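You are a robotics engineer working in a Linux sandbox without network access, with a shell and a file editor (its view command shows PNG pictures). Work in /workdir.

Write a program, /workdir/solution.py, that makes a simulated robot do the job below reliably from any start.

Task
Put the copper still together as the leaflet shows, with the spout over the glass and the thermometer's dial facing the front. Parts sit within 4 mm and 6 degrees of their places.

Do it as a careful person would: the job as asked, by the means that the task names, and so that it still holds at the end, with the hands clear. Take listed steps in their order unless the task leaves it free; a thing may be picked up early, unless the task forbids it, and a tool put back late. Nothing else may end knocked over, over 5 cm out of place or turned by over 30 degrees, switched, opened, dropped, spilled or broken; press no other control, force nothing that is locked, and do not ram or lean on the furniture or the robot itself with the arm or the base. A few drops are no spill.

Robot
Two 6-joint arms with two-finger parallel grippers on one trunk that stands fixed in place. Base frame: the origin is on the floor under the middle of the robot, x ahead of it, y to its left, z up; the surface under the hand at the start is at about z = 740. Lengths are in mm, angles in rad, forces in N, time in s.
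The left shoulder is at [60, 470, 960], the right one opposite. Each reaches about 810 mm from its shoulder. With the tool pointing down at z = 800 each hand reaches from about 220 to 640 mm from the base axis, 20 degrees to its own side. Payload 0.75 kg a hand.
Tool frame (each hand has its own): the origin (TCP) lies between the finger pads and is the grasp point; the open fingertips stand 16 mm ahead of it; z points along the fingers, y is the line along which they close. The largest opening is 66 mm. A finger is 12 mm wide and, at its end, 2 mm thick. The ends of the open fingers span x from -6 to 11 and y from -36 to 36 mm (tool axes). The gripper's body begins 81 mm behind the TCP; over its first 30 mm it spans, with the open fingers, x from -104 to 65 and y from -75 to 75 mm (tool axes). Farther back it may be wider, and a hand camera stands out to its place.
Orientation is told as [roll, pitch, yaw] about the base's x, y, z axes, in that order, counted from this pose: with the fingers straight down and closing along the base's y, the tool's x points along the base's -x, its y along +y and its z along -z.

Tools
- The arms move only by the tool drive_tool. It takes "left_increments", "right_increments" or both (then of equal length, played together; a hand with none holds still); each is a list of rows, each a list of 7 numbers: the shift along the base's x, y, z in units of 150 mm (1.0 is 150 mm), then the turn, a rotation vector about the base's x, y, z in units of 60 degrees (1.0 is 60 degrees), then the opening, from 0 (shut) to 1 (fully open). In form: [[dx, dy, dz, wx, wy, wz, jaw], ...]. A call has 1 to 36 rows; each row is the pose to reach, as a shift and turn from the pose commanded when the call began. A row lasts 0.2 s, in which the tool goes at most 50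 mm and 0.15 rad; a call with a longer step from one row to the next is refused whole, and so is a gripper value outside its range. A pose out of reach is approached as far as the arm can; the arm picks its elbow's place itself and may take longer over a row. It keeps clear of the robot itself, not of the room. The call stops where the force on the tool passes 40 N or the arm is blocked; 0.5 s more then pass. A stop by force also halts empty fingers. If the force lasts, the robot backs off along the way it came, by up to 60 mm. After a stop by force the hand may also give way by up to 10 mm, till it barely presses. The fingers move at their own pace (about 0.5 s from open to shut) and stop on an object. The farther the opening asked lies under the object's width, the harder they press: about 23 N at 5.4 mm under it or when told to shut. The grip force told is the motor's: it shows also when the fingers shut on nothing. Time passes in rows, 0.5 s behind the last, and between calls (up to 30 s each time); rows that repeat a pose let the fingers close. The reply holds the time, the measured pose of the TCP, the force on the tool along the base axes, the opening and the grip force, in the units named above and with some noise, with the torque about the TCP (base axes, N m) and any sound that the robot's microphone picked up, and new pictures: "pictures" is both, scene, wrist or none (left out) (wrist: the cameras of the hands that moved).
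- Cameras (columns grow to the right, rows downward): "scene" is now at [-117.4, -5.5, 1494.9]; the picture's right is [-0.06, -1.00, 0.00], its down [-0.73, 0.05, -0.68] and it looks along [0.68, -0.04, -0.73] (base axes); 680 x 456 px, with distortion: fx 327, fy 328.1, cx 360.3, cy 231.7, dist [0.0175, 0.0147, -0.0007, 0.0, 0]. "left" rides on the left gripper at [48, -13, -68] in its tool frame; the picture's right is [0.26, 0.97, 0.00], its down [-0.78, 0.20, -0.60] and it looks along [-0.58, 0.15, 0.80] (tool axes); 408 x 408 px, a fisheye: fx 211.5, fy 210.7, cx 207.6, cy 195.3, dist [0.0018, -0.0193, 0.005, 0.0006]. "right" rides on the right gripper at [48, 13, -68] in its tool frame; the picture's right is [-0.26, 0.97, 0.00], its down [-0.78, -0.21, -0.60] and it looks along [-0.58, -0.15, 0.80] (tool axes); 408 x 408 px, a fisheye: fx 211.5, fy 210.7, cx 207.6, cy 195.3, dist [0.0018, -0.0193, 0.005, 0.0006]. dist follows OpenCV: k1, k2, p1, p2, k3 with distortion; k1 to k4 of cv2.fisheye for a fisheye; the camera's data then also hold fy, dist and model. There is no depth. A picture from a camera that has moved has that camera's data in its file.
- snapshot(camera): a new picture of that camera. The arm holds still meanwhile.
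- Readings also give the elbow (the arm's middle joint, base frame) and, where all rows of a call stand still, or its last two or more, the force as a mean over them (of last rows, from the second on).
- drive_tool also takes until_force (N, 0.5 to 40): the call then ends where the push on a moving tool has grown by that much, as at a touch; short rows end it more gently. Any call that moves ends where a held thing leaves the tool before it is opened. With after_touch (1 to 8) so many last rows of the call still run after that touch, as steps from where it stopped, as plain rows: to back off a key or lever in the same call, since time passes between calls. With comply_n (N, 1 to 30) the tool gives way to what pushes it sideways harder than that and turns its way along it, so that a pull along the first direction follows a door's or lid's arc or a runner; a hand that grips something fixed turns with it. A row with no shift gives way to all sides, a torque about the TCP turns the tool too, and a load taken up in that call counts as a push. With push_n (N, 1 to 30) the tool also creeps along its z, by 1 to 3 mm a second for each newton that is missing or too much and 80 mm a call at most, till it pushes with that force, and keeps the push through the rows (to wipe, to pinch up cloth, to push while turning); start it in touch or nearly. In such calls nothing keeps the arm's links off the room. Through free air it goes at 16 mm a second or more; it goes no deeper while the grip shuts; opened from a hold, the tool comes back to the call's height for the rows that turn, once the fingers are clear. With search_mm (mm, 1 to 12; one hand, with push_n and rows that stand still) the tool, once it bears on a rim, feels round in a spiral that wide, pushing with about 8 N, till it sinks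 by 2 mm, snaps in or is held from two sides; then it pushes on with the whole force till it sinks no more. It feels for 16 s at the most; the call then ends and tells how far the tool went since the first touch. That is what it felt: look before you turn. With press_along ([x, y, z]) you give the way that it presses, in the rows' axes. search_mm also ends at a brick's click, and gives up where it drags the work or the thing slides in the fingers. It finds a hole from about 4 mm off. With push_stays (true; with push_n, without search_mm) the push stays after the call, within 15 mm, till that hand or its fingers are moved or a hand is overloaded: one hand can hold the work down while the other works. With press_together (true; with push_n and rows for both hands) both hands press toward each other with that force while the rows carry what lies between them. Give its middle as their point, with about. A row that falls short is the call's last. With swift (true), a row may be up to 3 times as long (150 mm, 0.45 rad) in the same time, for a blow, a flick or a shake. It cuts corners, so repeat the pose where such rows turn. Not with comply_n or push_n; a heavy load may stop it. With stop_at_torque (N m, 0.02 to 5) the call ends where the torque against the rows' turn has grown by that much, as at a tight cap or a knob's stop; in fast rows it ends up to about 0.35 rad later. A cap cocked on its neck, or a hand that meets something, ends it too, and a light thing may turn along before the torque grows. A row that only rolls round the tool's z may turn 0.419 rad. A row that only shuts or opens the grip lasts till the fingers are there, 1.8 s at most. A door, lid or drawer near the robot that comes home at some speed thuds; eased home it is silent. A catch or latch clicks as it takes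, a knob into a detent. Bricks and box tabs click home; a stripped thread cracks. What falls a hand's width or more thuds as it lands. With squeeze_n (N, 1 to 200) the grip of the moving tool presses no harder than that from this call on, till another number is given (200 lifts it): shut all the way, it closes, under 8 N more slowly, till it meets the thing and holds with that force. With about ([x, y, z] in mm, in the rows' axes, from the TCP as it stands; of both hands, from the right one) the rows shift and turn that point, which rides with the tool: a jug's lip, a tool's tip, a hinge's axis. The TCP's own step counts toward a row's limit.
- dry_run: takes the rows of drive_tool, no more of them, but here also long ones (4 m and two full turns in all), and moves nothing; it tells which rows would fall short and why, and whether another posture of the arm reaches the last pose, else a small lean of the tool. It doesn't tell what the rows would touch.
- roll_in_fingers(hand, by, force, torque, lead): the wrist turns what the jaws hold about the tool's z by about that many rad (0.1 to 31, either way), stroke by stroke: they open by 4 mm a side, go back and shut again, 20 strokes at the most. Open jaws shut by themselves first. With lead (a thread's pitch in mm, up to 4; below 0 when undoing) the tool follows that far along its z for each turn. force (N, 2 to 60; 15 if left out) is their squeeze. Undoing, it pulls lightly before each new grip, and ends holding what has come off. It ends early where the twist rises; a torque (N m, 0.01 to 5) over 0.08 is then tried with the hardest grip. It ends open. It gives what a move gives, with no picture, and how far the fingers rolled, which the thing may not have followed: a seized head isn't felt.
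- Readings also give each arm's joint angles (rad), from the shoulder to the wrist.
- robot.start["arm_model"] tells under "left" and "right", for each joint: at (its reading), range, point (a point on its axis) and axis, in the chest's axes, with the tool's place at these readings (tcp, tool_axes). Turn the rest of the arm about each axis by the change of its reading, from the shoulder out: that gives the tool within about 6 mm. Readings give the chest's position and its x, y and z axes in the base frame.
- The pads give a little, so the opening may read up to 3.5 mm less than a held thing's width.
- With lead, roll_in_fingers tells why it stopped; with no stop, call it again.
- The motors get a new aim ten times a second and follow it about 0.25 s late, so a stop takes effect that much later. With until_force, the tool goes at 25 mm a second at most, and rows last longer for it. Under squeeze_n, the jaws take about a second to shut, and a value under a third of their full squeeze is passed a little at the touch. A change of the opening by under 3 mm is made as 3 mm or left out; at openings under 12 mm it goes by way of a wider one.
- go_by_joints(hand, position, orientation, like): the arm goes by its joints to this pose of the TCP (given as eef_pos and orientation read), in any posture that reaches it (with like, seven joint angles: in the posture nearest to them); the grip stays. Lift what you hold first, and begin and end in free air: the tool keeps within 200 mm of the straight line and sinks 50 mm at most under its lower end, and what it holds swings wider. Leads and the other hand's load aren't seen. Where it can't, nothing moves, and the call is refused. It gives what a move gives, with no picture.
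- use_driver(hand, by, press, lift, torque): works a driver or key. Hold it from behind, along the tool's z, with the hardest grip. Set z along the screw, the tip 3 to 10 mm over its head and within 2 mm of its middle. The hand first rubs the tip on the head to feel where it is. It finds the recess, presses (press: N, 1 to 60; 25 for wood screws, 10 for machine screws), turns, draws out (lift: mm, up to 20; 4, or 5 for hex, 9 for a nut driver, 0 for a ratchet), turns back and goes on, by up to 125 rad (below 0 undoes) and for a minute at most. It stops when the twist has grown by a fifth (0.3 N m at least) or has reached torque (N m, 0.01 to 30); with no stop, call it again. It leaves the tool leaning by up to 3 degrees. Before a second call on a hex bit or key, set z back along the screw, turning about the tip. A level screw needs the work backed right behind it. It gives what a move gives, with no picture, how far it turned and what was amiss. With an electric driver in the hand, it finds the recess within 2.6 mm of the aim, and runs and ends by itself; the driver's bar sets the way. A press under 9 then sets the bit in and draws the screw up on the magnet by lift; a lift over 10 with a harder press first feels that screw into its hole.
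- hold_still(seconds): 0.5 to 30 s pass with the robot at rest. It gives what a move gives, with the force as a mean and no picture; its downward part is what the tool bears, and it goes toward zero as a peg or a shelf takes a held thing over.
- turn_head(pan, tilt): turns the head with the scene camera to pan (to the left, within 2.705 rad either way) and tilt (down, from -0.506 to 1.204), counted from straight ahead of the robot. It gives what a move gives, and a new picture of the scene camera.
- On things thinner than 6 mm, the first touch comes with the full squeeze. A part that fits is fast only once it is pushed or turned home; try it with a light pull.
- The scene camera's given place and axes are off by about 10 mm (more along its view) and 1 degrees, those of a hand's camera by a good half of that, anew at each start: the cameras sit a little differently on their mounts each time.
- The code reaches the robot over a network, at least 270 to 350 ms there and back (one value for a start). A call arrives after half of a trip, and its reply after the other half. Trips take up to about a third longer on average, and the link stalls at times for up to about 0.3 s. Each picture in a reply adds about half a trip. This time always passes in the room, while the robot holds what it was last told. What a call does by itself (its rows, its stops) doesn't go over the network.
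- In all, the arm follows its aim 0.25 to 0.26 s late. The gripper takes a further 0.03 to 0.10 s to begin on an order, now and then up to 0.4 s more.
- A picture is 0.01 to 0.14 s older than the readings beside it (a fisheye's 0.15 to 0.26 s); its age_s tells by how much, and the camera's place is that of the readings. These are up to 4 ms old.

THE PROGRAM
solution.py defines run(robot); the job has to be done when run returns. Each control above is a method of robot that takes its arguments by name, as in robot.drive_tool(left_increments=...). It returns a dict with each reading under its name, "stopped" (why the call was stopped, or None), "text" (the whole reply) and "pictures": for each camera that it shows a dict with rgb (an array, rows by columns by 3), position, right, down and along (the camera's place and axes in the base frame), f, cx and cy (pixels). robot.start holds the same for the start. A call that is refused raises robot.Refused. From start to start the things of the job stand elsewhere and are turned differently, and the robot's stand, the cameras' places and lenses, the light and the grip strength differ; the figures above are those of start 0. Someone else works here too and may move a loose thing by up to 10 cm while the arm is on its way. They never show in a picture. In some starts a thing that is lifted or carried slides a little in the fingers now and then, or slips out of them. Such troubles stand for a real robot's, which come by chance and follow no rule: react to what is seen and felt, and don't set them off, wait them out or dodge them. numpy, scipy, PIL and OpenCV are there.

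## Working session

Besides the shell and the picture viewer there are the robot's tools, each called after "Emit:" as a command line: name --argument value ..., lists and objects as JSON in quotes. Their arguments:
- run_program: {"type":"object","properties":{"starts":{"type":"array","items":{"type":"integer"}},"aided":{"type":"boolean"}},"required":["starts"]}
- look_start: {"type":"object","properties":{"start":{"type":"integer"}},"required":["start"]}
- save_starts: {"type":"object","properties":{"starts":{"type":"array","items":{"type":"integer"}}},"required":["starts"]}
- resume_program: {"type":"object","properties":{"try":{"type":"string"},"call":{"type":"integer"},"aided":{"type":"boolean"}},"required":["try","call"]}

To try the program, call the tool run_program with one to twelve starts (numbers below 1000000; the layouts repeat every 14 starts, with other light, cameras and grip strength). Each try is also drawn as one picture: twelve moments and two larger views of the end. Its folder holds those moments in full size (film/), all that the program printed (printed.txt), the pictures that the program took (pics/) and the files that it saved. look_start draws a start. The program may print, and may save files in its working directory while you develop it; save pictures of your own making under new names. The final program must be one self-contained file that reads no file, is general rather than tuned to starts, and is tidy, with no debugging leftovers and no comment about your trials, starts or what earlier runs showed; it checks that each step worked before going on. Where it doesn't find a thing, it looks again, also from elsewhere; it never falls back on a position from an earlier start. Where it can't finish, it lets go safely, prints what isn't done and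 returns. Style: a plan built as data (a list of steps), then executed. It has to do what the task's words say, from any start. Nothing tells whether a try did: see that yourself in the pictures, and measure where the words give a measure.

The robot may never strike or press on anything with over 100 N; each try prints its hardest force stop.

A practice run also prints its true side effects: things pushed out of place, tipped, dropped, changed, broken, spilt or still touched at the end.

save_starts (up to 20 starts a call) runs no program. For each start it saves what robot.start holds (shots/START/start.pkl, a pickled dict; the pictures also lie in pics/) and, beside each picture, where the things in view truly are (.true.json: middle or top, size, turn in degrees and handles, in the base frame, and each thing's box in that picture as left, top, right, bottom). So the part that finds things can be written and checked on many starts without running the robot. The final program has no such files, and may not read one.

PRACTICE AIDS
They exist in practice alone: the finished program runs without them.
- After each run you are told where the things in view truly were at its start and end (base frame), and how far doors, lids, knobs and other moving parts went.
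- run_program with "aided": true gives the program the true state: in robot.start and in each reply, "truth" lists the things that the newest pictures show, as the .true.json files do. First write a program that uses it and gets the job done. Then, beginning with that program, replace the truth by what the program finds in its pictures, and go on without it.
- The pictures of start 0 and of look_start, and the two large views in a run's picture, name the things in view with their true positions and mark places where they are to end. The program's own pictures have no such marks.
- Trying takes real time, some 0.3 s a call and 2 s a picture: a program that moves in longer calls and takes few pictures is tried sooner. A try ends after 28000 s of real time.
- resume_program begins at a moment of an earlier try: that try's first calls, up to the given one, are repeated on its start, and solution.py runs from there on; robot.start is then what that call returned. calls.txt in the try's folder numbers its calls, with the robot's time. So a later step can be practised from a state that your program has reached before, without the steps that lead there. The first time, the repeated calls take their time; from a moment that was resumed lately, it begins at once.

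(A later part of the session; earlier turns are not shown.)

View /tmp/m0.png

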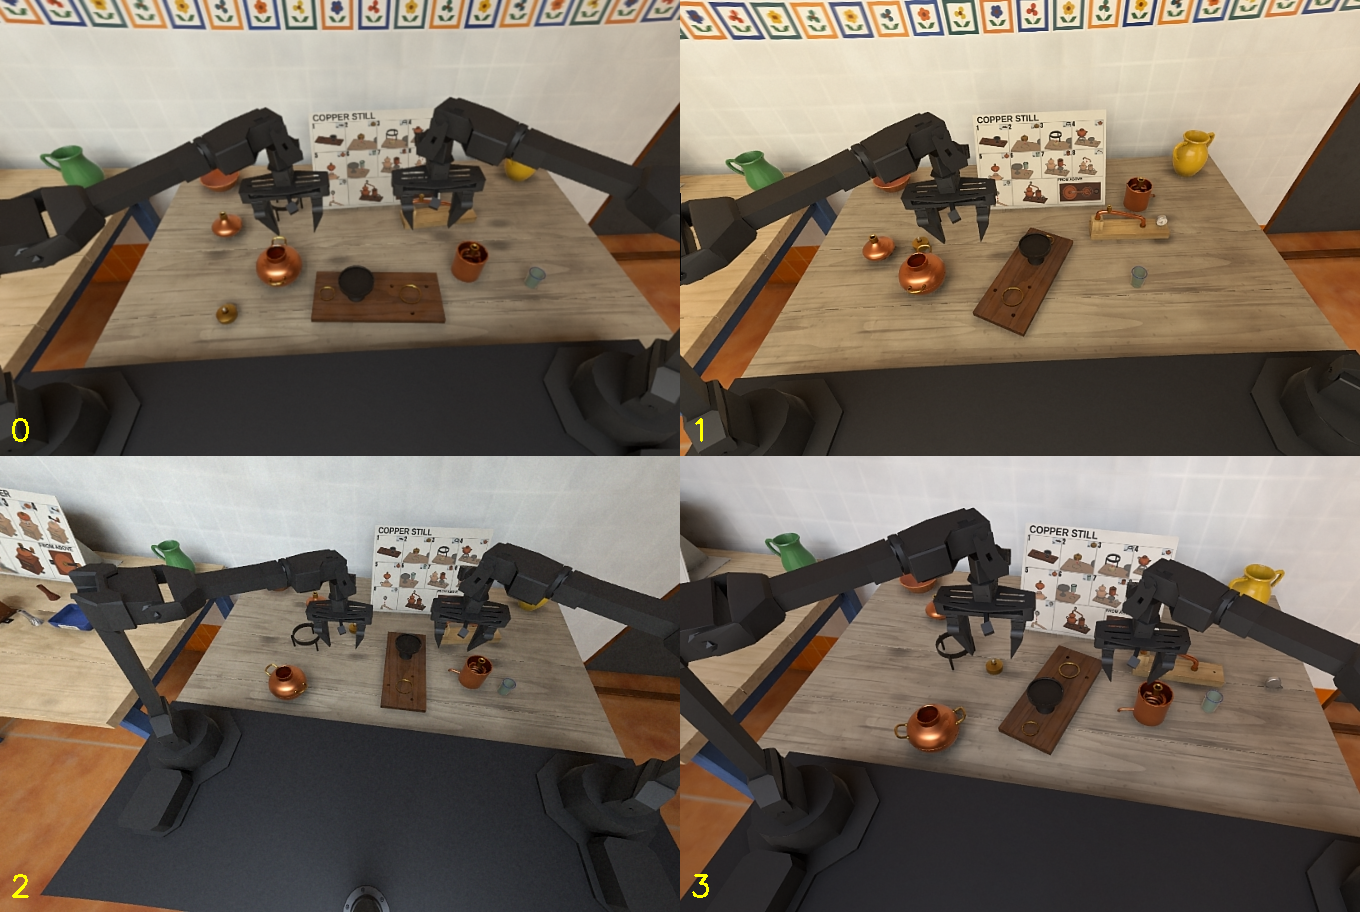

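View /tmp/m1.png

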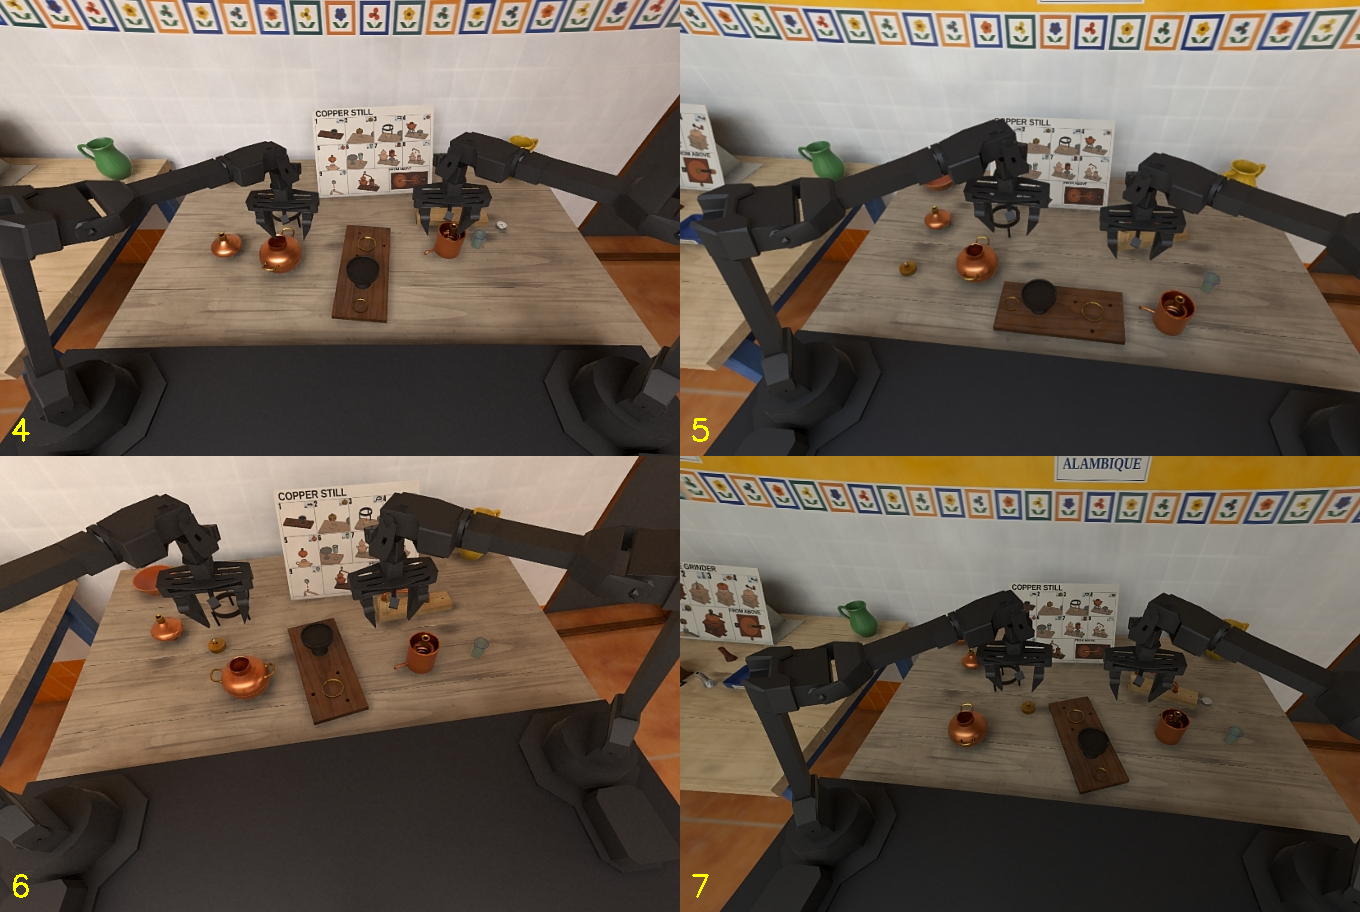

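View /tmp/m2.png

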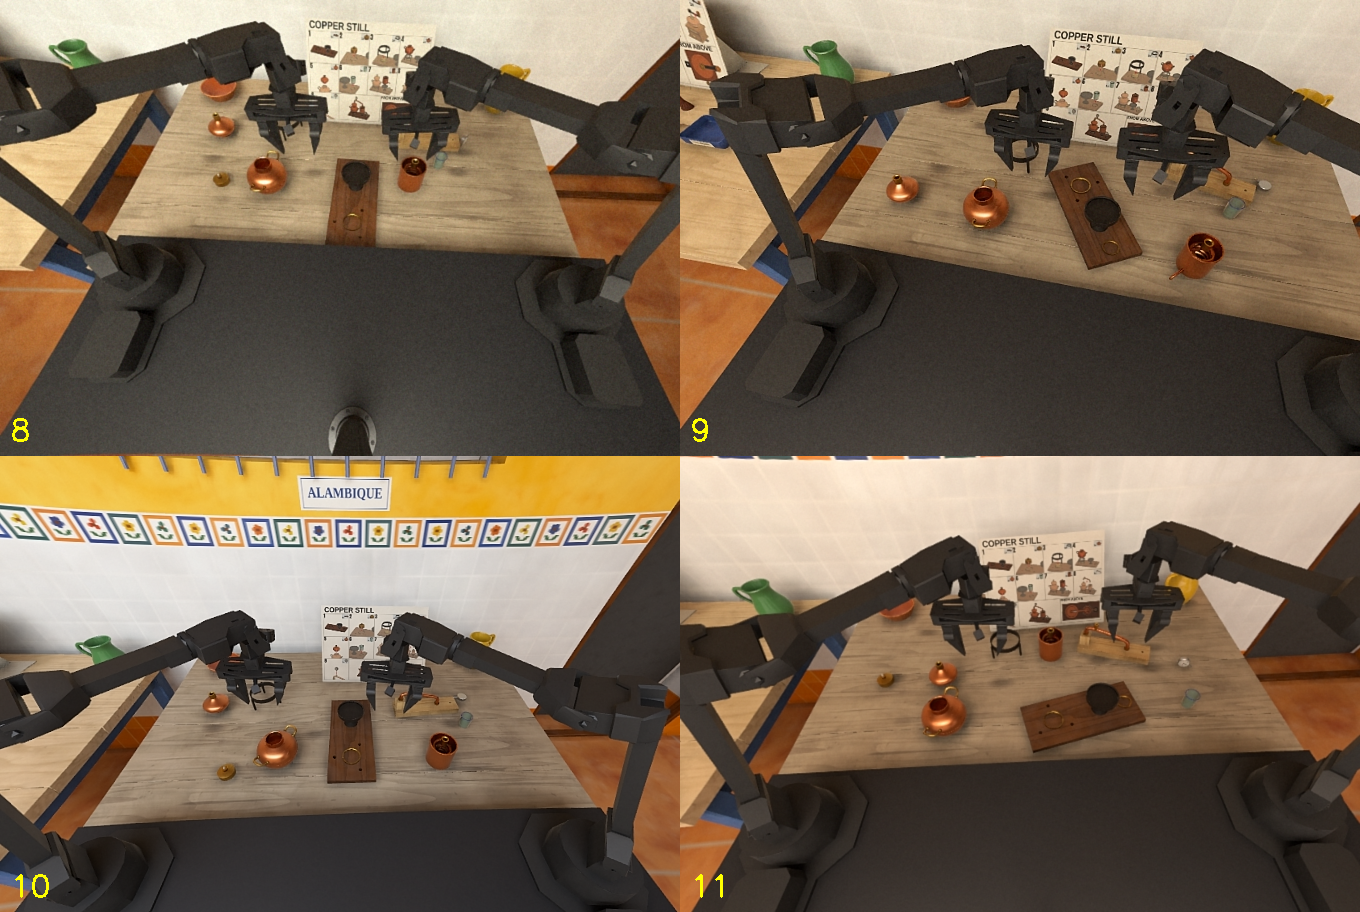

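```bash
mkdir -p /workdir/dev; cd /workdir; cat > dev/xlib.py <<'E'
import numpy as np, cv2, pickle, time, os
from scipy.spatial.transform import Rotation as Rot
R0=np.diag([-1.,1,-1])
def rpy(r,p,y): return Rot.from_euler('xyz',[r,p,y]).as_matrix()@R0
def rz(a): return Rot.from_rotvec([0,0,a]).as_matrix()
def ry(a): return Rot.from_rotvec([0,a,0]).as_matrix()
def rx(a): return Rot.from_rotvec([a,0,0]).as_matrix()
D=np.pi/180
class X:
    def __init__(s,robot):
        s.r=robot; s.last=dict(robot.start); s.jaw={'left':1.,'right':1.}; s.log=[]
        s.truth={}
        s.take(robot.start)
    def take(s,r,tag=None):
        s.last.update({k:v for k,v in r.items() if k!='pictures'})
        for t in r.get('truth',[]) or []: s.truth[t['name']]=t
        if r.get('stopped'): print('STOP',r['stopped'])
        s.log.append({**r,'tag':tag})
        return r
    def pose(s,h): return np.array(s.last[h+'_eef_pos'],float), rpy(*s.last[h+'_orientation'])
    def rows(s,h,p,R,jaw=None,step=35,ang=0.13):
        p0,Rc=s.pose(h)
        if p is None: p=p0
        if R is None: R=Rc
        d=np.array(p)-p0; w=Rot.from_matrix(R@Rc.T).as_rotvec()
        n=max(1,int(np.ceil(np.linalg.norm(d)/step)),int(np.ceil(np.linalg.norm(w)/ang)))
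        if jaw is not None: s.jaw[h]=jaw
        return [[*(d*k/n/150),*(w*k/n/(60*D)),s.jaw[h]] for k in range(1,n+1)]
    def go(s,h,p,R=None,jaw=None,step=35,**kw):
        rows=s.rows(h,p,R,jaw,step)
        return s.take(s.r.drive_tool(**{h+'_increments':rows[:36]},**kw))
    def snap(s,c,tag=None):
        r=s.take(s.r.snapshot(camera=c),tag)
        return r['pictures'][c]
    def save(s):
        pickle.dump(s.log,open('log.pkl','wb'))
E
cat > dev/x1.py <<'E'
def run(robot):
    x=X(robot)
    print(os.getcwd(), os.listdir('.'), os.path.exists('/workdir/dev'))
    print([m for m in dir(robot) if not m.startswith('_')])
    print(robot.start.keys()); print(robot.start.get('truth'))
    x.go('left',[400,450,1080],rpy(0,0,0))
    x.snap('scene')
    x.go('right',[500,-300,1080],rpy(0,-45*D,0))
    for p in ([620,-60,980],[720,-160,1000],[720,-20,1000],[720,-20,900],[720,-160,900]):
        r=x.go('right',p,rpy(0,-45*D,0)); r=x.go('right',p,rpy(0,-45*D,0)); print(r['text'])
        r=x.snap('right')
    print(x.log[-1]['text'])
    x.save()
E
cat dev/xlib.py dev/x1.py > solution.py
python3 - <<'E'
import json,numpy as np
c=json.load(open('/workdir/shots/1/pics/000_scene.json'))
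for u,v in [(298,208),(425,204)]:
    d=np.array(c['along'])+np.array(c['right'])*(u-c['cx'])/c['f']+np.array(c['down'])*(v-c['cy'])/c['fy']
    print(np.array(c['position'])+d*(740-c['position'][2])/d[2])
E
```

```text
[738.0673954  170.56476516 740.        ]
[ 739.58407852 -264.04413581  740.        ]
```

```bash
cd /workdir; sed -i 's/for p in (\[620,-60,980\].*/for p in ([560,-50,980],[660,-160,1000],[660,40,1000],[640,40,890],[640,-120,900]):/' dev/x1.py; cat dev/xlib.py dev/x1.py > solution.py; grep "for p in" solution.py
```

```text
    for p in ([560,-50,980],[660,-160,1000],[660,40,1000],[640,40,890],[640,-120,900]):
```

Emit:
run_program --starts '[1]' --aided true

```text
start 1: the program ran to its end; ended at 22 s after 18 calls; force stops 0; side effects: none; picture: runs/003_start1/film.png
truly, at the start (base frame, mm): still base middle [458.0, 39.0, 779.0], turned -27.0 degrees; spirit burner middle [593.0, 364.0, 758.0], turned 80.0 degrees; iron trivet middle [751.0, 336.0, 769.0], turned -134.0 degrees; copper pot middle [462.0, 324.0, 784.0], turned -177.0 degrees; onion head middle [564.0, 474.0, 779.0], turned -2.0 degrees; tasting glass middle [419.0, -256.0, 764.0], turned -95.0 degrees; cooling bucket middle [747.0, -346.0, 792.0], turned -67.0 degrees; swan neck pipe middle [614.0, -245.0, 799.0], turned -92.0 degrees; dial thermometer middle [609.0, -367.0, 778.0], turned -92.0 degrees
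truly, at the end (base frame, mm): still base middle [458.0, 39.0, 779.0], turned -27.0 degrees; spirit burner middle [593.0, 364.0, 758.0], turned 80.0 degrees; iron trivet middle [751.0, 336.0, 769.0], turned -134.0 degrees; copper pot middle [462.0, 324.0, 784.0], turned -177.0 degrees; onion head middle [564.0, 474.0, 779.0], turned -2.0 degrees; tasting glass middle [419.0, -256.0, 764.0], turned -95.0 degrees; cooling bucket middle [747.0, -346.0, 792.0], turned -67.0 degrees; swan neck pipe middle [614.0, -245.0, 799.0], turned -92.0 degrees; dial thermometer middle [609.0, -367.0, 778.0], turned -92.0 degrees; pipe holder middle [613.0, -273.0, 770.0], turned -92.0 degrees; still leaflet middle [839.0, -16.0, 873.0], turned -90.0 degrees
ft_grip_force: 0.0
left_joint angles: [0.044, -0.054, 0.0, 1.559, 0.016, 1.641, 0.047]
left_elbow: [103.0, 467.9, 1262.9]
right_eef_pos: [660.7, -119.0, 1021.3]
right_orientation: [0.031, -0.82, -0.021]
right_contact_force: [-3.3, -3.4, -0.8]
right_wrist_torque: [0.05, -0.13, 0.05]
right_width: 66.0
right_grip_force: 0.1
right_joint angles: [0.653, 1.009, 0.0, 0.267, -0.482, 1.196, 0.681]
right_elbow: [286.9, -297.0, 1070.1]
right hand out of reach, approached as far as the arm can: row 1 (row 1: the arm is stretched; short by 32.0 mm and 0.017 rad)
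right joints allow a turn about the tool's z of: [2.269, -3.665]
chest position: [-0.2, -0.1, 960.3]
chest axes: [[1.0, 0.0, 0.0], [0.0, 1.0, 0.0], [0.0, 0.0, 1.0]]
head pan, tilt: [-0.044, 0.801]
clock: 18.6
left_eef_pos: [401.2, 451.7, 1083.0]
left_orientation: [-0.016, 0.004, 0.002]
left_contact_force: [-1.3, -0.2, -0.3]
left_wrist_torque: [0.08, -0.06, 0.0]
left_width: 66.0
left_grip_force: 0.1
left_joint angles: [0.044, -0.054, 0.0, 1.559, 0.016, 1.641, 0.047]
left_elbow: [103.0, 467.9, 1262.9]
right_eef_pos: [654.6, -103.6, 1009.5]
right_orientation: [0.033, -0.819, -0.019]
right_contact_force: [-0.3, -0.2, 1.8]
right_wrist_torque: [-0.06, 0.21, -0.08]
right_width: 66.0
right_grip_force: 0.2
right_joint angles: [0.679, 1.049, 0.0, 0.225, -0.494, 1.208, 0.7]
right_elbow: [284.9, -288.0, 1058.0]
right hand out of reach, approached as far as the arm can: row 1 (row 1: the arm is stretched; short by 21.0 mm and 0.0 rad)
right joints allow a turn about the tool's z of: [2.269, -3.665]
chest position: [-0.2, -0.1, 960.3]
chest axes: [[1.0, 0.0, 0.0], [0.0, 1.0, 0.0], [0.0, 0.0, 1.0]]
head pan, tilt: [-0.044, 0.801]
clock: 21.6
left_eef_pos: [401.3, 451.7, 1083.0]
left_orientation: [-0.016, 0.004, 0.002]
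left_contact_force: [-0.3, 0.5, -1.0]
left_wrist_torque: [0.01, -0.1, 0.01]
left_width: 66.0
left_grip_force: 0.0
left_joint angles: [0.044, -0.054, 0.0, 1.559, 0.017, 1.642, 0.047]
left_elbow: [103.0, 467.9, 1262.9]
right_eef_pos: [638.6, -119.8, 894.1]
right_orientation: [-0.01, -0.777, 0.012]
right_contact_force: [0.4, 0.3, -3.6]
right_wrist_torque: [0.05, -0.09, 0.15]
right_width: 66.0
right_grip_force: 0.1
right_joint angles: [0.675, 0.881, 0.0, 0.918, -0.656, 0.803, 1.0]
right_elbow: [270.0, -302.0, 1105.2]
right joints allow a turn about the tool's z of: [1.92, -4.014]
chest position: [-0.2, -0.1, 960.3]
chest axes: [[1.0, 0.0, 0.0], [0.0, 1.0, 0.0], [0.0, 0.0, 1.0]]
head pan, tilt: [-0.044, 0.801]
taken
```

```bash
cd /workdir; ls -R runs/003_start1 | head -60; head -c 4500 runs/003_start1/printed.txt; cat runs/003_start1/calls.txt | cut -c1-200
```

```text
runs/003_start1:
calls.txt
film
film.png
log.pkl
pics
printed.txt
solution.py

runs/003_start1/film:
00_0s.png
01_0s.png
02_3s.png
03_3s.png
04_9s.png
05_9s.png
06_15s.png
07_15s.png
08_21s.png
09_21s.png
10_22s.png
11_22s.png

runs/003_start1/pics:
000_left.json
000_left.png
000_right.json
000_right.png
000_scene.json
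000_scene.png
002_scene.json
002_scene.png
007_right.json
007_right.png
010_right.json
010_right.png
014_right.json
014_right.png
017_right.json
017_right.png
021_right.json
021_right.png
/workdir/runs/003_start1 ['.link', 'solution.py', 'printed.txt', 'pics'] True
['Refused', 'start']
dict_keys(['stopped', 'text', 'clock', 'left_eef_pos', 'left_orientation', 'left_contact_force', 'left_wrist_torque', 'left_width', 'left_grip_force', 'left_joint angles', 'left_elbow', 'right_eef_pos', 'right_orientation', 'right_contact_force', 'right_wrist_torque', 'right_width', 'right_grip_force', 'right_joint angles', 'right_elbow', 'chest position', 'chest axes', 'head pan, tilt', 'truth', 'pictures', 'arm_model'])
[{'name': 'still base', 'centre': [458.0, 39.0, 779.0], 'size': [330.0, 144.0, 79.0], 'yaw': -27.0, 'tilt': 0, 'foot_top_z': [740.0, 819.0]}, {'name': 'spirit burner', 'centre': [593.0, 364.0, 758.0], 'size': [48.0, 48.0, 36.0], 'yaw': 80.0, 'tilt': 0, 'foot_top_z': [740.0, 776.0]}, {'name': 'iron trivet', 'centre': [751.0, 336.0, 769.0], 'size': [101.0, 108.0, 58.0], 'yaw': -134.0, 'tilt': 0, 'foot_top_z': [740.0, 798.0]}, {'name': 'copper pot', 'centre': [462.0, 324.0, 784.0], 'size': [158.0, 118.0, 88.0], 'yaw': -177.0, 'tilt': 0, 'foot_top_z': [740.0, 828.0]}, {'name': 'onion head', 'centre': [564.0, 474.0, 779.0], 'size': [82.0, 82.0, 78.0], 'yaw': -2.0, 'tilt': 0, 'foot_top_z': [740.0, 818.0]}, {'name': 'tasting glass', 'centre': [419.0, -256.0, 764.0], 'size': [39.0, 39.0, 48.0], 'yaw': -95.0, 'tilt': 0, 'foot_top_z': [740.0, 788.0]}, {'name': 'cooling bucket', 'centre': [747.0, -346.0, 792.0], 'size': [121.0, 80.0, 104.0], 'yaw': -67.0, 'tilt': 0, 'foot_top_z': [740.0, 844.0]}, {'name': 'swan neck pipe', 'centre': [614.0, -245.0, 799.0], 'size': [158.0, 18.0, 95.0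], 'yaw': -92.0, 'tilt': 0, 'foot_top_z': [752.0, 847.0]}, {'name': 'dial thermometer', 'centre': [609.0, -367.0, 778.0], 'size': [34.0, 12.0, 51.0], 'yaw': -92.0, 'tilt': 0, 'foot_top_z': [752.0, 803.0]}]
clock: 10.0
left_eef_pos: [400.8, 451.6, 1082.4]
left_orientation: [-0.016, 0.005, 0.002]
left_contact_force: [-1.6, 0.8, -1.3]
left_wrist_torque: [0.0, -0.1, 0.0]
left_width: 66.0
left_grip_force: 0.1
left_joint angles: [0.045, -0.054, 0.0, 1.56, 0.016, 1.641, 0.047]
left_elbow: [103.0, 467.9, 1262.9]
right_eef_pos: [561.5, -48.9, 965.1]
right_orientation: [-0.024, -0.777, 0.014]
right_contact_force: [7.0, 6.9, 0.9]
right_wrist_torque: [-0.16, 0.05, -0.09]
right_width: 66.0
right_grip_force: 0.0
right_joint angles: [0.866, 0.806, 0.0, 0.82, -0.668, 1.068, 1.058]
right_elbow: [227.1, -274.1, 1124.9]
right joints allow a turn about the tool's z of: [1.92, -4.014]
chest position: [-0.2, -0.1, 960.3]
chest axes: [[1.0, 0.0, 0.0], [0.0, 1.0, 0.0], [0.0, 0.0, 1.0]]
head pan, tilt: [-0.044, 0.801]
clock: 13.2
left_eef_pos: [401.1, 451.6, 1082.7]
left_orientation: [-0.016, 0.005, 0.002]
left_contact_force: [-1.3, 0.5, -0.7]
left_wrist_torque: [0.05, -0.06, 0.04]
left_width: 66.0
left_grip_force: 0.0
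left_joint angles: [0.044, -0.054, 0.0, 1.56, 0.016, 1.641, 0.047]
left_elbow: [103.0, 467.9, 1262.9]
right_eef_pos: [660.5, -158.3, 1003.6]
right_orientation: [0.01, -0.792, -0.002]
right_contact_force: [2.3, 2.0, -0.1]
right_wrist_torque: [-0.03, 0.21, -0.09]
right_width: 66.0
right_grip_force: 0.1
right_joint angles: [0.595, 0.782, 0.0, 0.747, -0.494, 0.972, 0.737]
right_elbow: [270.2, -328.0, 1131.0]
right joints allow a turn about the tool's z of: [2.269, -3.665]
chest position: [-0.2, -0.1, 960.3]
chest axes: [[1.0, 0.0, 0.0], [0.0, 1.0, 0.0], [0.0, 0.0, 1.0]]
head pan, tilt: [-0.044, 0.801]
clock: 16.2
left_eef_pos: [401.2, 451.6, 1082.9]
left_orientation: [-0.016, 0.005, 0.002]
left_contact_force: [-0.8, 0.0, -0.8]
left_wrist_torque: [0.04, -0.1, 0.0]
left_width: 66.0
left_grip_force: 0.0
left_joint angles: [0.044, -0.054, 0.0, 1.559, 0.016, 1.641, 0.047]
left_elbow: [103.0, 467.9, 1262.9]
right_eef_pos: [660.7, -119.0, 1021.3]
right_orientation: [0.031, -0.82, -0.021]
right_contact_force: [-3.3, -3.4, -0.8]
right_wrist_torque: [0.05, -0.13, 0.05]
right_width: 66.0
right_grip_force: 0.1
right_joint angles: [0.653, 1.009, 0.0, 0.267, -0.482, 1.196, 0.681]
right_elbow: [286.9, -297.0, 1070.1]
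right hand out of reach, approached as far as the arm can: row 1 (row 1: the arm is stretched; short by 32.0 mm and 0.017 rad)
right joints allow a turn about the tool's z of: [2.269, -3.665]
chest position: [-0.2, -0.1, 960.3]
chest axes: [[1.0, 0.0, 0.0], [0.0, 1.0, 0.0], [0.0, 0.0, 1.0]]
head pan, tilt: [-0.044, 0.801]
clock: 18.6
left_eef_pos: [401.2, 451.7, 1083.0]
left_orientation: [-0.016, 0.004, 0.002]
left_contact_force: [-1.3, -0.2, -0.3]
le1 2.7 s drive_tool
2 3.0 s snapshot
3 6.6 s drive_tool
4 9.0 s drive_tool
5 10.0 s drive_tool
6 10.3 s snapshot
7 12.2 s drive_tool
8 13.2 s drive_tool
9 13.5 s snapshot
10 15.0 s drive_tool
11 16.2 s drive_tool
12 16.4 s snapshot
13 17.6 s drive_tool
14 18.6 s drive_tool
15 18.9 s snapshot
16 20.6 s drive_tool
17 21.6 s drive_tool
18 21.9 s snapshot
```

```bash
cd /workdir; cat > dev/unfish.py <<'E'
import cv2,numpy as np,json
def proj(c,P):
    P=np.asarray(P,float); d=P-np.array(c['position'])
    X=d@np.array(c['right']);Y=d@np.array(c['down']);Z=d@np.array(c['along'])
    k=c['dist']
    if c['model']=='fisheye':
        r=np.hypot(X,Y)+1e-9; t=np.arctan2(r,Z); t2=t*t
        td=t*(1+t2*(k[0]+t2*(k[1]+t2*(k[2]+t2*k[3]))))
        return np.stack([c['cx']+c['f']*td*X/r,c['cy']+c['fy']*td*Y/r],-1)
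    x=X/Z;y=Y/Z;r2=x*x+y*y;g=1+k[0]*r2+k[1]*r2*r2+k[4]*r2**3
    return np.stack([c['cx']+c['f']*(x*g+2*k[2]*x*y+k[3]*(r2+2*x*x)),c['cy']+c['fy']*(y*g+k[2]*(r2+2*y*y)+2*k[3]*x*y)],-1)
def plane(c,im,o,u,v,w,h):
    a,b=np.meshgrid(np.arange(w),np.arange(h))
    P=np.array(o)+a[...,None]*np.array(u)+b[...,None]*np.array(v)
    m=proj(c,P).astype(np.float32)
    return cv2.remap(im,m[...,0],m[...,1],cv2.INTER_LANCZOS4)
def load(p): return json.load(open(p+'.json')),cv2.imread(p+'.png')
E
cd dev; python3 - <<'E'
from unfish import *
for n in ['007','010','014','017','021']:
    c,im=load(f'../runs/003_start1/pics/{n}_right')
    s=0.45
    out=plane(c,im,[900,240,1030],[0,-s,0],[-s*0.36,0,-s*0.93],1200,800)
    cv2.imwrite(f'/tmp/l{n}.png',out)
E
```

```text
(no output)
```

View /tmp/l010.png

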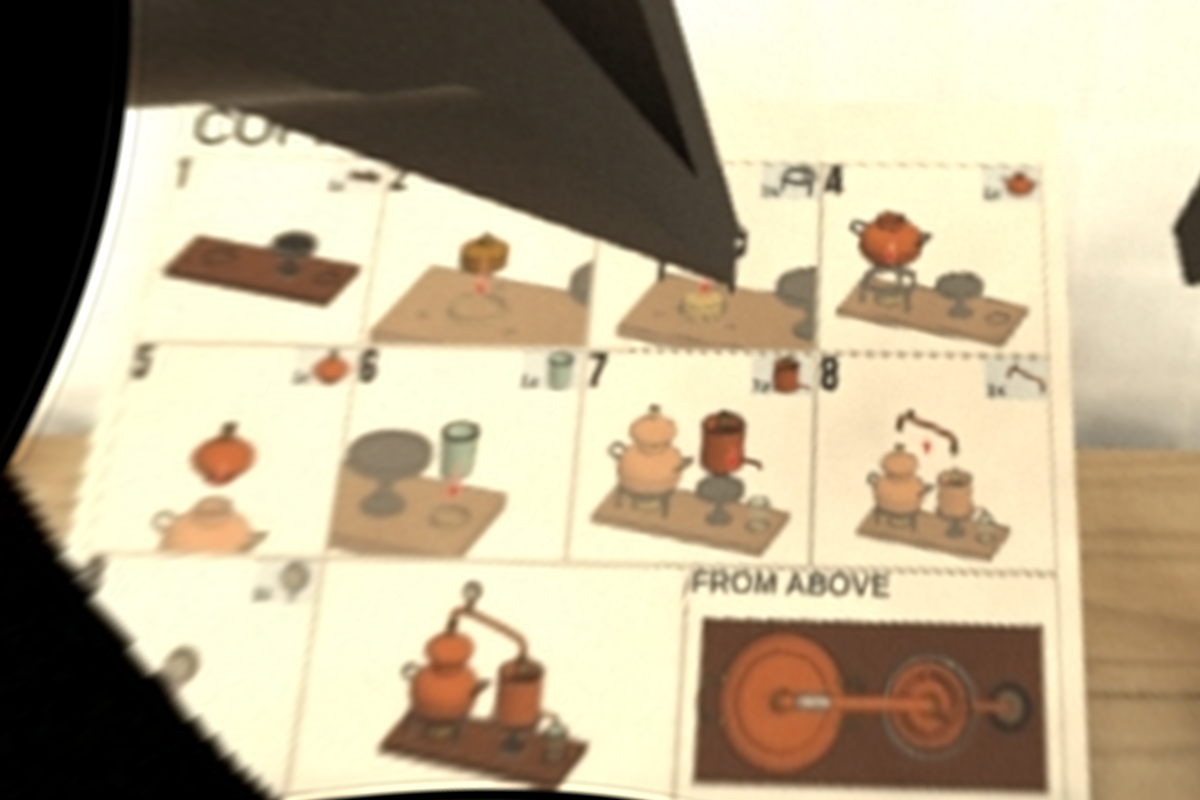

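View /tmp/l017.png

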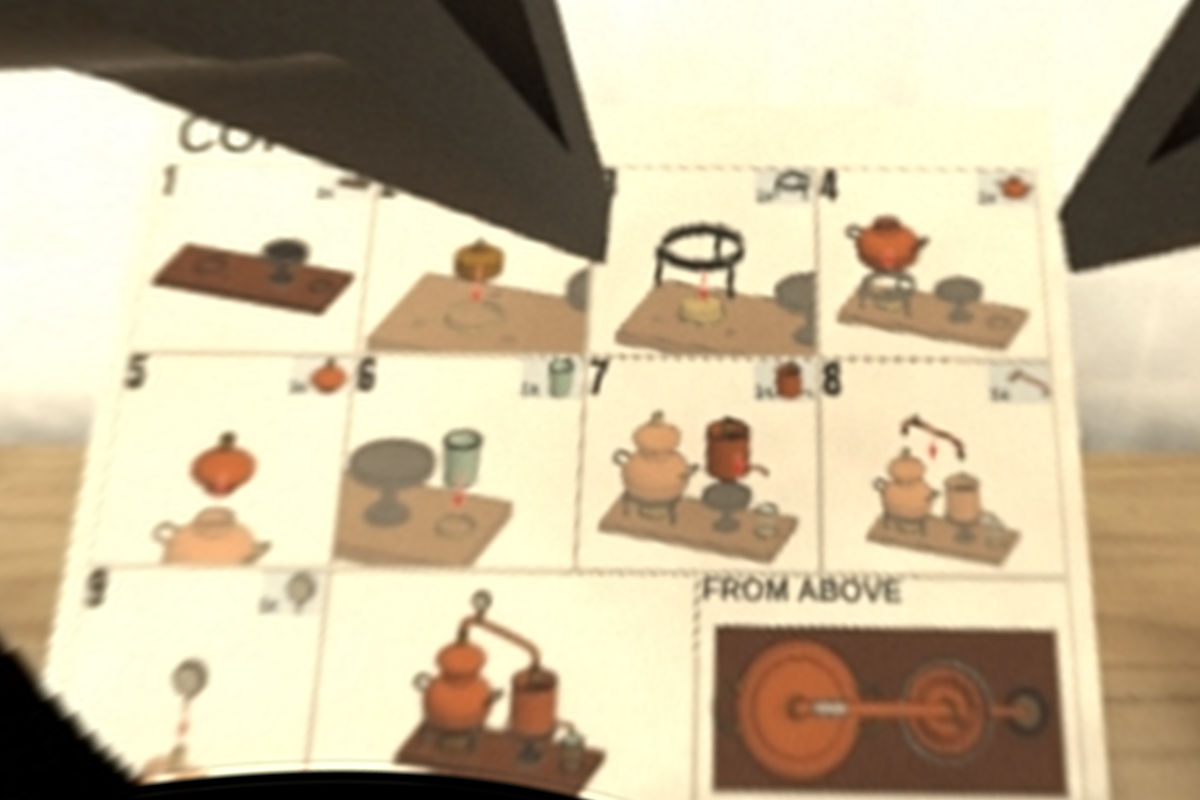

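View /tmp/l021.png

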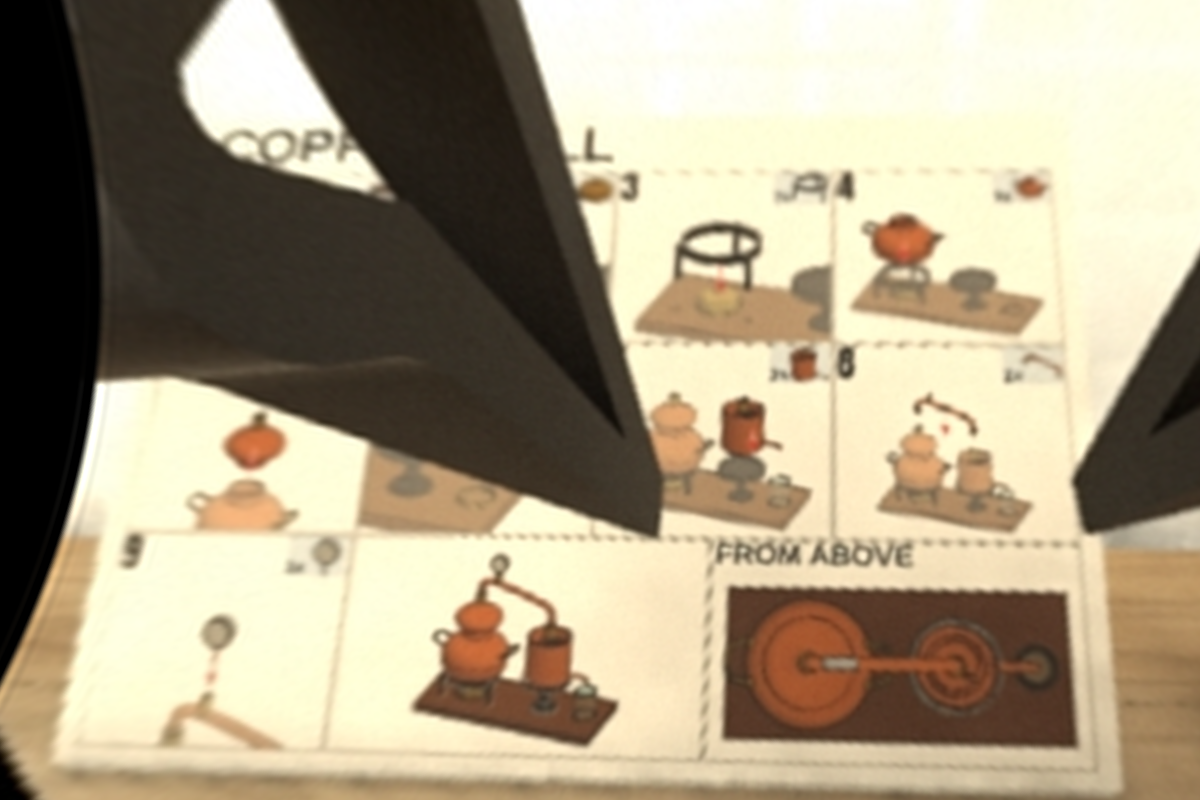

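```bash
cd /workdir
cat > dev/kin.py <<'E'
import numpy as np
from scipy.spatial.transform import Rotation as Rot
D=np.pi/180
R0=np.diag([-1.,1,-1])
def rx(a): c,s=np.cos(a),np.sin(a); return np.array([[1,0,0],[0,c,-s],[0,s,c]])
def ry(a): c,s=np.cos(a),np.sin(a); return np.array([[c,0,s],[0,1,0],[-s,0,c]])
def rz(a): c,s=np.cos(a),np.sin(a); return np.array([[c,-s,0],[s,c,0],[0,0,1]])
def rpy(r,p,y): return rz(y)@ry(p)@rx(r)@R0
SH={'left':np.array([60.,470,960]),'right':np.array([60.,-470,960])}
SG={'left':-1,'right':1}
LO=np.array([-3.054,-1.815,0.035,-3.054,-1.8326,-3.054]);HI=np.array([3.054,1.2217,3.1067,3.054,2.199,3.054])
L1=np.hypot(300,60);A1=np.arctan2(60,300);L2=300.;L3=199.7
def q6(q): q=np.array(q); return q[[0,1,3,4,5,6]] if len(q)==7 else q
def fk(h,q,full=False):
    q=q6(q); s=SG[h]
    Ra=rz(s*q[0])@ry(q[1]); e=SH[h]+Ra@[60,0,300]
    Rb=Ra@ry(q[2]); w=e+Rb[:,2]*L2
    R=Rb@rz(s*q[3])@ry(q[4])@rz(s*q[5])
    p=w+R[:,2]*L3
    return (p,R,e,w) if full else (p,R)
def ik(h,p,R,flip=False):
    s=SG[h]; w=np.asarray(p)-R[:,2]*L3-SH[h]; d=np.linalg.norm(w)
    c=(d*d-L1*L1-L2*L2)/(2*L1*L2)
    if abs(c)>1: return None
    g=np.arccos(c); az=np.arctan2(w[1],w[0])
    q1=np.arctan2(np.hypot(w[0],w[1]),w[2])-np.arctan2(L2*np.sin(g),L1+L2*c)-A1; q2=g+A1
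    M=(rz(az)@ry(q1+q2)).T@R
    b=np.arccos(np.clip(M[2,2],-1,1)); a=np.arctan2(M[1,2],M[0,2]); cc=np.arctan2(M[2,1],-M[2,0])
    if flip: a,b,cc=a-np.sign(a)*np.pi,-b,cc-np.sign(cc)*np.pi
    return np.array([s*az,q1,q2,s*a,b,s*cc])
def okq(q,m=0.08): return q is not None and (q>LO+m).all() and (q<HI-m).all() and q[2]>0.45
E
cd dev; python3 - <<'E'
from kin import *
import pickle
log=pickle.load(open('../runs/003_start1/log.pkl','rb'))
for r in log[::2]:
  for h in ['left','right']:
    p,R=fk(h,r[h+'_joint angles']); Rr=rpy(*r[h+'_orientation'])
    print(h,(p-r[h+'_eef_pos']).round(1),Rot.from_matrix(R@Rr.T).as_rotvec().round(3),(ik(h,r[h+'_eef_pos'],Rr)-q6(r[h+'_joint angles'])).round(3))
print(log[3].keys())
E
```

```text
left [-0.3 -0.9  0.2] [-0.002  0.001 -0.002] [-0.001 -0.001  0.003 -0.002 -0.     0.001]
right [-0.1 -0.5  0.4] [0.    0.002 0.   ] [ 0.001 -0.002  0.004  0.001 -0.003  0.001]Traceback (most recent call last):
  File "<stdin>", line 6, in <module>
KeyError: 'left_joint angles'
```

```bash
cd /workdir; cat > dev/xl.py <<'E'
import numpy as np, cv2, pickle, time, os, json
from kin import *
CAMP={'left':np.array([48.,-13,-68]),'right':np.array([48.,13,-68])}
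CAMA={'left':np.array([-.58,.15,.8]),'right':np.array([-.58,-.15,.8])}
GP=np.array([[x,y,z] for x in(-6,11) for y in(-38,38) for z in(16,-30)]+[[x,y,z] for x in(-104,-50,0,65) for y in(-75,0,75) for z in(-81,-111)]+[[60,0,-55],[0,55,-60],[0,-55,-60]],float)
class X:
    def __init__(s,robot):
        s.r=robot; s.last={}; s.jaw={'left':1.,'right':1.}; s.log=[]
        s.truth={}
        s.take(robot.start)
        s.cmd={h:s.pose(h) for h in s.jaw}
    def take(s,r,tag=None):
        s.last.update({k:v for k,v in r.items() if k not in('pictures','truth')})
        for t in r.get('truth',[]) or []: s.truth[t['name']]=t
        if r.get('stopped'): print('STOP',r['stopped'])
        s.log.append({**s.last,**r,'tag':tag,'cmd':dict(getattr(s,'cmd',{}))})
        return r
    def pose(s,h): return np.array(s.last[h+'_eef_pos'],float), rpy(*s.last[h+'_orientation'])
    def q(s,h): return q6(s.last[h+'_joint angles'])
    def path(s,h,poses,jaw=None,step=35,ang=0.13,hold=0,**kw):
        if jaw is not None: s.jaw[h]=jaw
        pts=[];p0,Rc=s.cmd[h]
        for p,R in poses:
            p=np.array(p,float);d=p-p0; w=Rot.from_matrix(R@Rc.T).as_rotvec()
            n=max(1,int(np.ceil(np.linalg.norm(d)/step)),int(np.ceil(np.linalg.norm(w)/ang)))
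            pts+=[(p0+d*k/n,Rot.from_rotvec(w*k/n).as_matrix()@Rc) for k in range(1,n+1)]
            p0,Rc=p,R
        pts+=[pts[-1]]*hold
        while pts:
            p0,Rc=s.cmd[h]; n=0
            while n<min(36,len(pts)) and Rot.from_matrix(pts[n][1]@Rc.T).magnitude()<2.9: n+=1
            rows=[[*((p-p0)/150),*(Rot.from_matrix(R@Rc.T).as_rotvec()/(60*D)),s.jaw[h]] for p,R in pts[:n]]
            s.cmd[h]=pts[n-1]; pts=pts[n:]
            r=s.take(s.r.drive_tool(**{h+'_increments':[[float(v) for v in w] for w in rows]},**kw))
            if r['stopped'] or 'out of reach' in r['text']:
                print('resync',[l for l in r['text'].split('\n') if 'reach' in l]); s.cmd[h]=s.pose(h); break
        return r
    def go(s,h,p,R=None,**kw): return s.path(h,[(p,s.cmd[h][1] if R is None else R)],**kw)
    def goj(s,h,p,R,**kw):
        qa=ik(h,*s.cmd[h]); qb=ik(h,p,R); n=int(np.abs(qb-qa).max()/0.1)+1
        return s.path(h,[fk(h,qa+(qb-qa)*k/n) for k in range(1,n+1)],**kw)
    def snap(s,c,tag=None):
        r=s.take(s.r.snapshot(camera=c),tag)
        return r['pictures'][c]
    def save(s): pickle.dump(s.log,open('log.pkl','wb'))
    def clear(s,p,R,m=22):
        P=p+GP@R.T
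        if P[:,2].min()<740+m or P[:,0].max()>800: return False
        for t in s.truth.values():
            L=(P-t['centre'])@rz(t['yaw']*D); sz=np.array(t['size'])/2 if t['tilt']==0 else np.full(3,28)
            if (np.abs(L)<sz+m).all(1).any(): return False
        return True
    def views(s,h,T,dists=(130,150,180,220)):
        out=[]
        for el in (90,65,45,25):
          for az in ([0] if el==90 else range(-180,180,60)):
            a=np.array([np.cos(el*D)*np.cos(az*D),np.cos(el*D)*np.sin(az*D),-np.sin(el*D)])
            best=None
            for d in dists:
                Rb=Rot.align_vectors([a],[CAMA[h]])[0].as_matrix()
                for ro in range(0,360,15):
                    R=Rot.from_rotvec(a*ro*D).as_matrix()@Rb; p=np.array(T)-a*d-R@CAMP[h]
                    q=ik(h,p,R)
                    if okq(q,0.2) and q[4]>0.35 and abs(q[3])<1.4 and s.clear(p,R):
                        c=abs(q[5])*.3+abs(q[3])+R[2,2]
                        if best is None or c<best[0]: best=(c,p,R,q,el,az,d)
                if best: break
            if best: out.append(best[1:])
        return out
    def safe(s,h,p,R):
        qa=ik(h,*s.cmd[h]); qb=ik(h,p,R)
        if all(s.clear(*fk(h,qa+(qb-qa)*k/20),m=15) for k in range(1,20)): return s.goj(h,p,R,hold=2)
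        def up(p,R):
            for back in range(0,200,15):
                d=SH[h]-p;d[2]=0;pp=p+d/np.linalg.norm(d)*back; pp[2]=max(p[2],960)
                if okq(ik(h,pp,R)): return pp
        s.go(h,up(*s.cmd[h])); s.goj(h,up(p,R),R); return s.go(h,p,R,hold=2)
    def tour(s,h,name,T=None,maxn=9,**kw):
        if T is None: T=s.truth[name]['centre']
        V=s.views(h,T,**kw)
        if len(V)>maxn: V=[V[i] for i in np.linspace(0,len(V)-1,maxn).round().astype(int)]
        while V:
            q=s.q(h); V.sort(key=lambda v:np.abs(v[2]-q).max()); v=V.pop(0)
            s.safe(h,v[0],v[1]); s.snap(h,(name,)+v[3:])
E
cat > solution.py <<'E'
import sys; sys.path.insert(0,'/workdir/dev')
from xl import *
def run(robot):
    x=X(robot)
    x.go('left',[330,520,1080],rpy(0,0,0))
    x.go('right',[330,-520,1080],rpy(0,0,0))
    x.snap('scene','clear')
    for n in ['copper pot','onion head','spirit burner','iron trivet','still base']:
        x.tour('left',n); x.save()
    x.safe('left',np.array([330.,520,1080]),rpy(0,0,0))
    for n in ['still base','cooling bucket','tasting glass','swan neck pipe','dial thermometer']:
        x.tour('right',n); x.save()
    x.safe('right',np.array([330.,-520,1080]),rpy(0,0,0))
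    x.snap('scene','clear')
    x.save()
E
```

```text
(no output)
```

Emit:
run_program --starts '[5]' --aided true

```text
start 5: the program ran to its end; ended at 555 s after 265 calls; force stops 0; side effects: none; picture: runs/004_start5/film.png
truly, at the start (base frame, mm): still base middle [338.0, 20.0, 779.0], turned 90.0 degrees; spirit burner middle [432.0, 481.0, 758.0], turned -16.0 degrees; iron trivet middle [646.0, 229.0, 769.0], turned -7.0 degrees; copper pot middle [457.0, 272.0, 784.0], turned -2.0 degrees; onion head middle [630.0, 454.0, 779.0], turned 133.0 degrees; tasting glass middle [457.0, -381.0, 764.0], turned 151.0 degrees; cooling bucket middle [348.0, -241.0, 792.0], turned 67.0 degrees; swan neck pipe middle [629.0, -219.0, 799.0], turned -72.0 degrees; dial thermometer middle [667.0, -335.0, 778.0], turned -72.0 degrees; pipe holder middle [638.0, -245.0, 770.0], turned -72.0 degrees
truly, at the end (base frame, mm): still base middle [338.0, 20.0, 779.0], turned 90.0 degrees; spirit burner middle [432.0, 481.0, 758.0], turned -16.0 degrees; iron trivet middle [646.0, 229.0, 769.0], turned -7.0 degrees; copper pot middle [457.0, 272.0, 784.0], turned -2.0 degrees; onion head middle [630.0, 454.0, 779.0], turned 133.0 degrees; tasting glass middle [457.0, -381.0, 764.0], turned 151.0 degrees; cooling bucket middle [348.0, -241.0, 792.0], turned 67.0 degrees; swan neck pipe middle [629.0, -219.0, 799.0], turned -72.0 degrees; dial thermometer middle [667.0, -335.0, 778.0], turned -72.0 degrees
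```

```bash
cd /workdir; cat > dev/sheet.py <<'E'
import pickle,sys,cv2,numpy as np
def sheet(ims,out,cols=4,labels=None):
    ims=[np.ascontiguousarray(i) for i in ims]
    for k,i in enumerate(ims):
        if labels: cv2.putText(i,str(labels[k]),(3,14),0,.45,(0,255,255),1)
    while len(ims)%cols: ims.append(np.zeros_like(ims[0]))
    cv2.imwrite(out,np.vstack([np.hstack(ims[k:k+cols]) for k in range(0,len(ims),cols)]))
if __name__=='__main__':
    log=pickle.load(open(sys.argv[1]+'/log.pkl','rb')); ims=[];lb=[]
    for i,r in enumerate(log):
        if r['tag'] and r['tag'][0].startswith(sys.argv[2]):
            p=list(r['pictures'].values())[0]; im=p['rgb'][::-1,::-1,::-1]
            im=cv2.resize(im[94:334,80:320],None,fx=1.7,fy=1.7,interpolation=cv2.INTER_CUBIC)
            ims.append(im); lb.append((i,)+tuple(r['tag'][1:]))
    sheet(ims[:9],'/tmp/s.png',3,lb)
E
python3 dev/sheet.py runs/004_start5 'copper'; cp /tmp/s.png /tmp/s1.png; python3 dev/sheet.py runs/004_start5 'onion';  cp /tmp/s.png /tmp/s2.png; cat runs/004_start5/printed.txt
```

```text
(no output)
```

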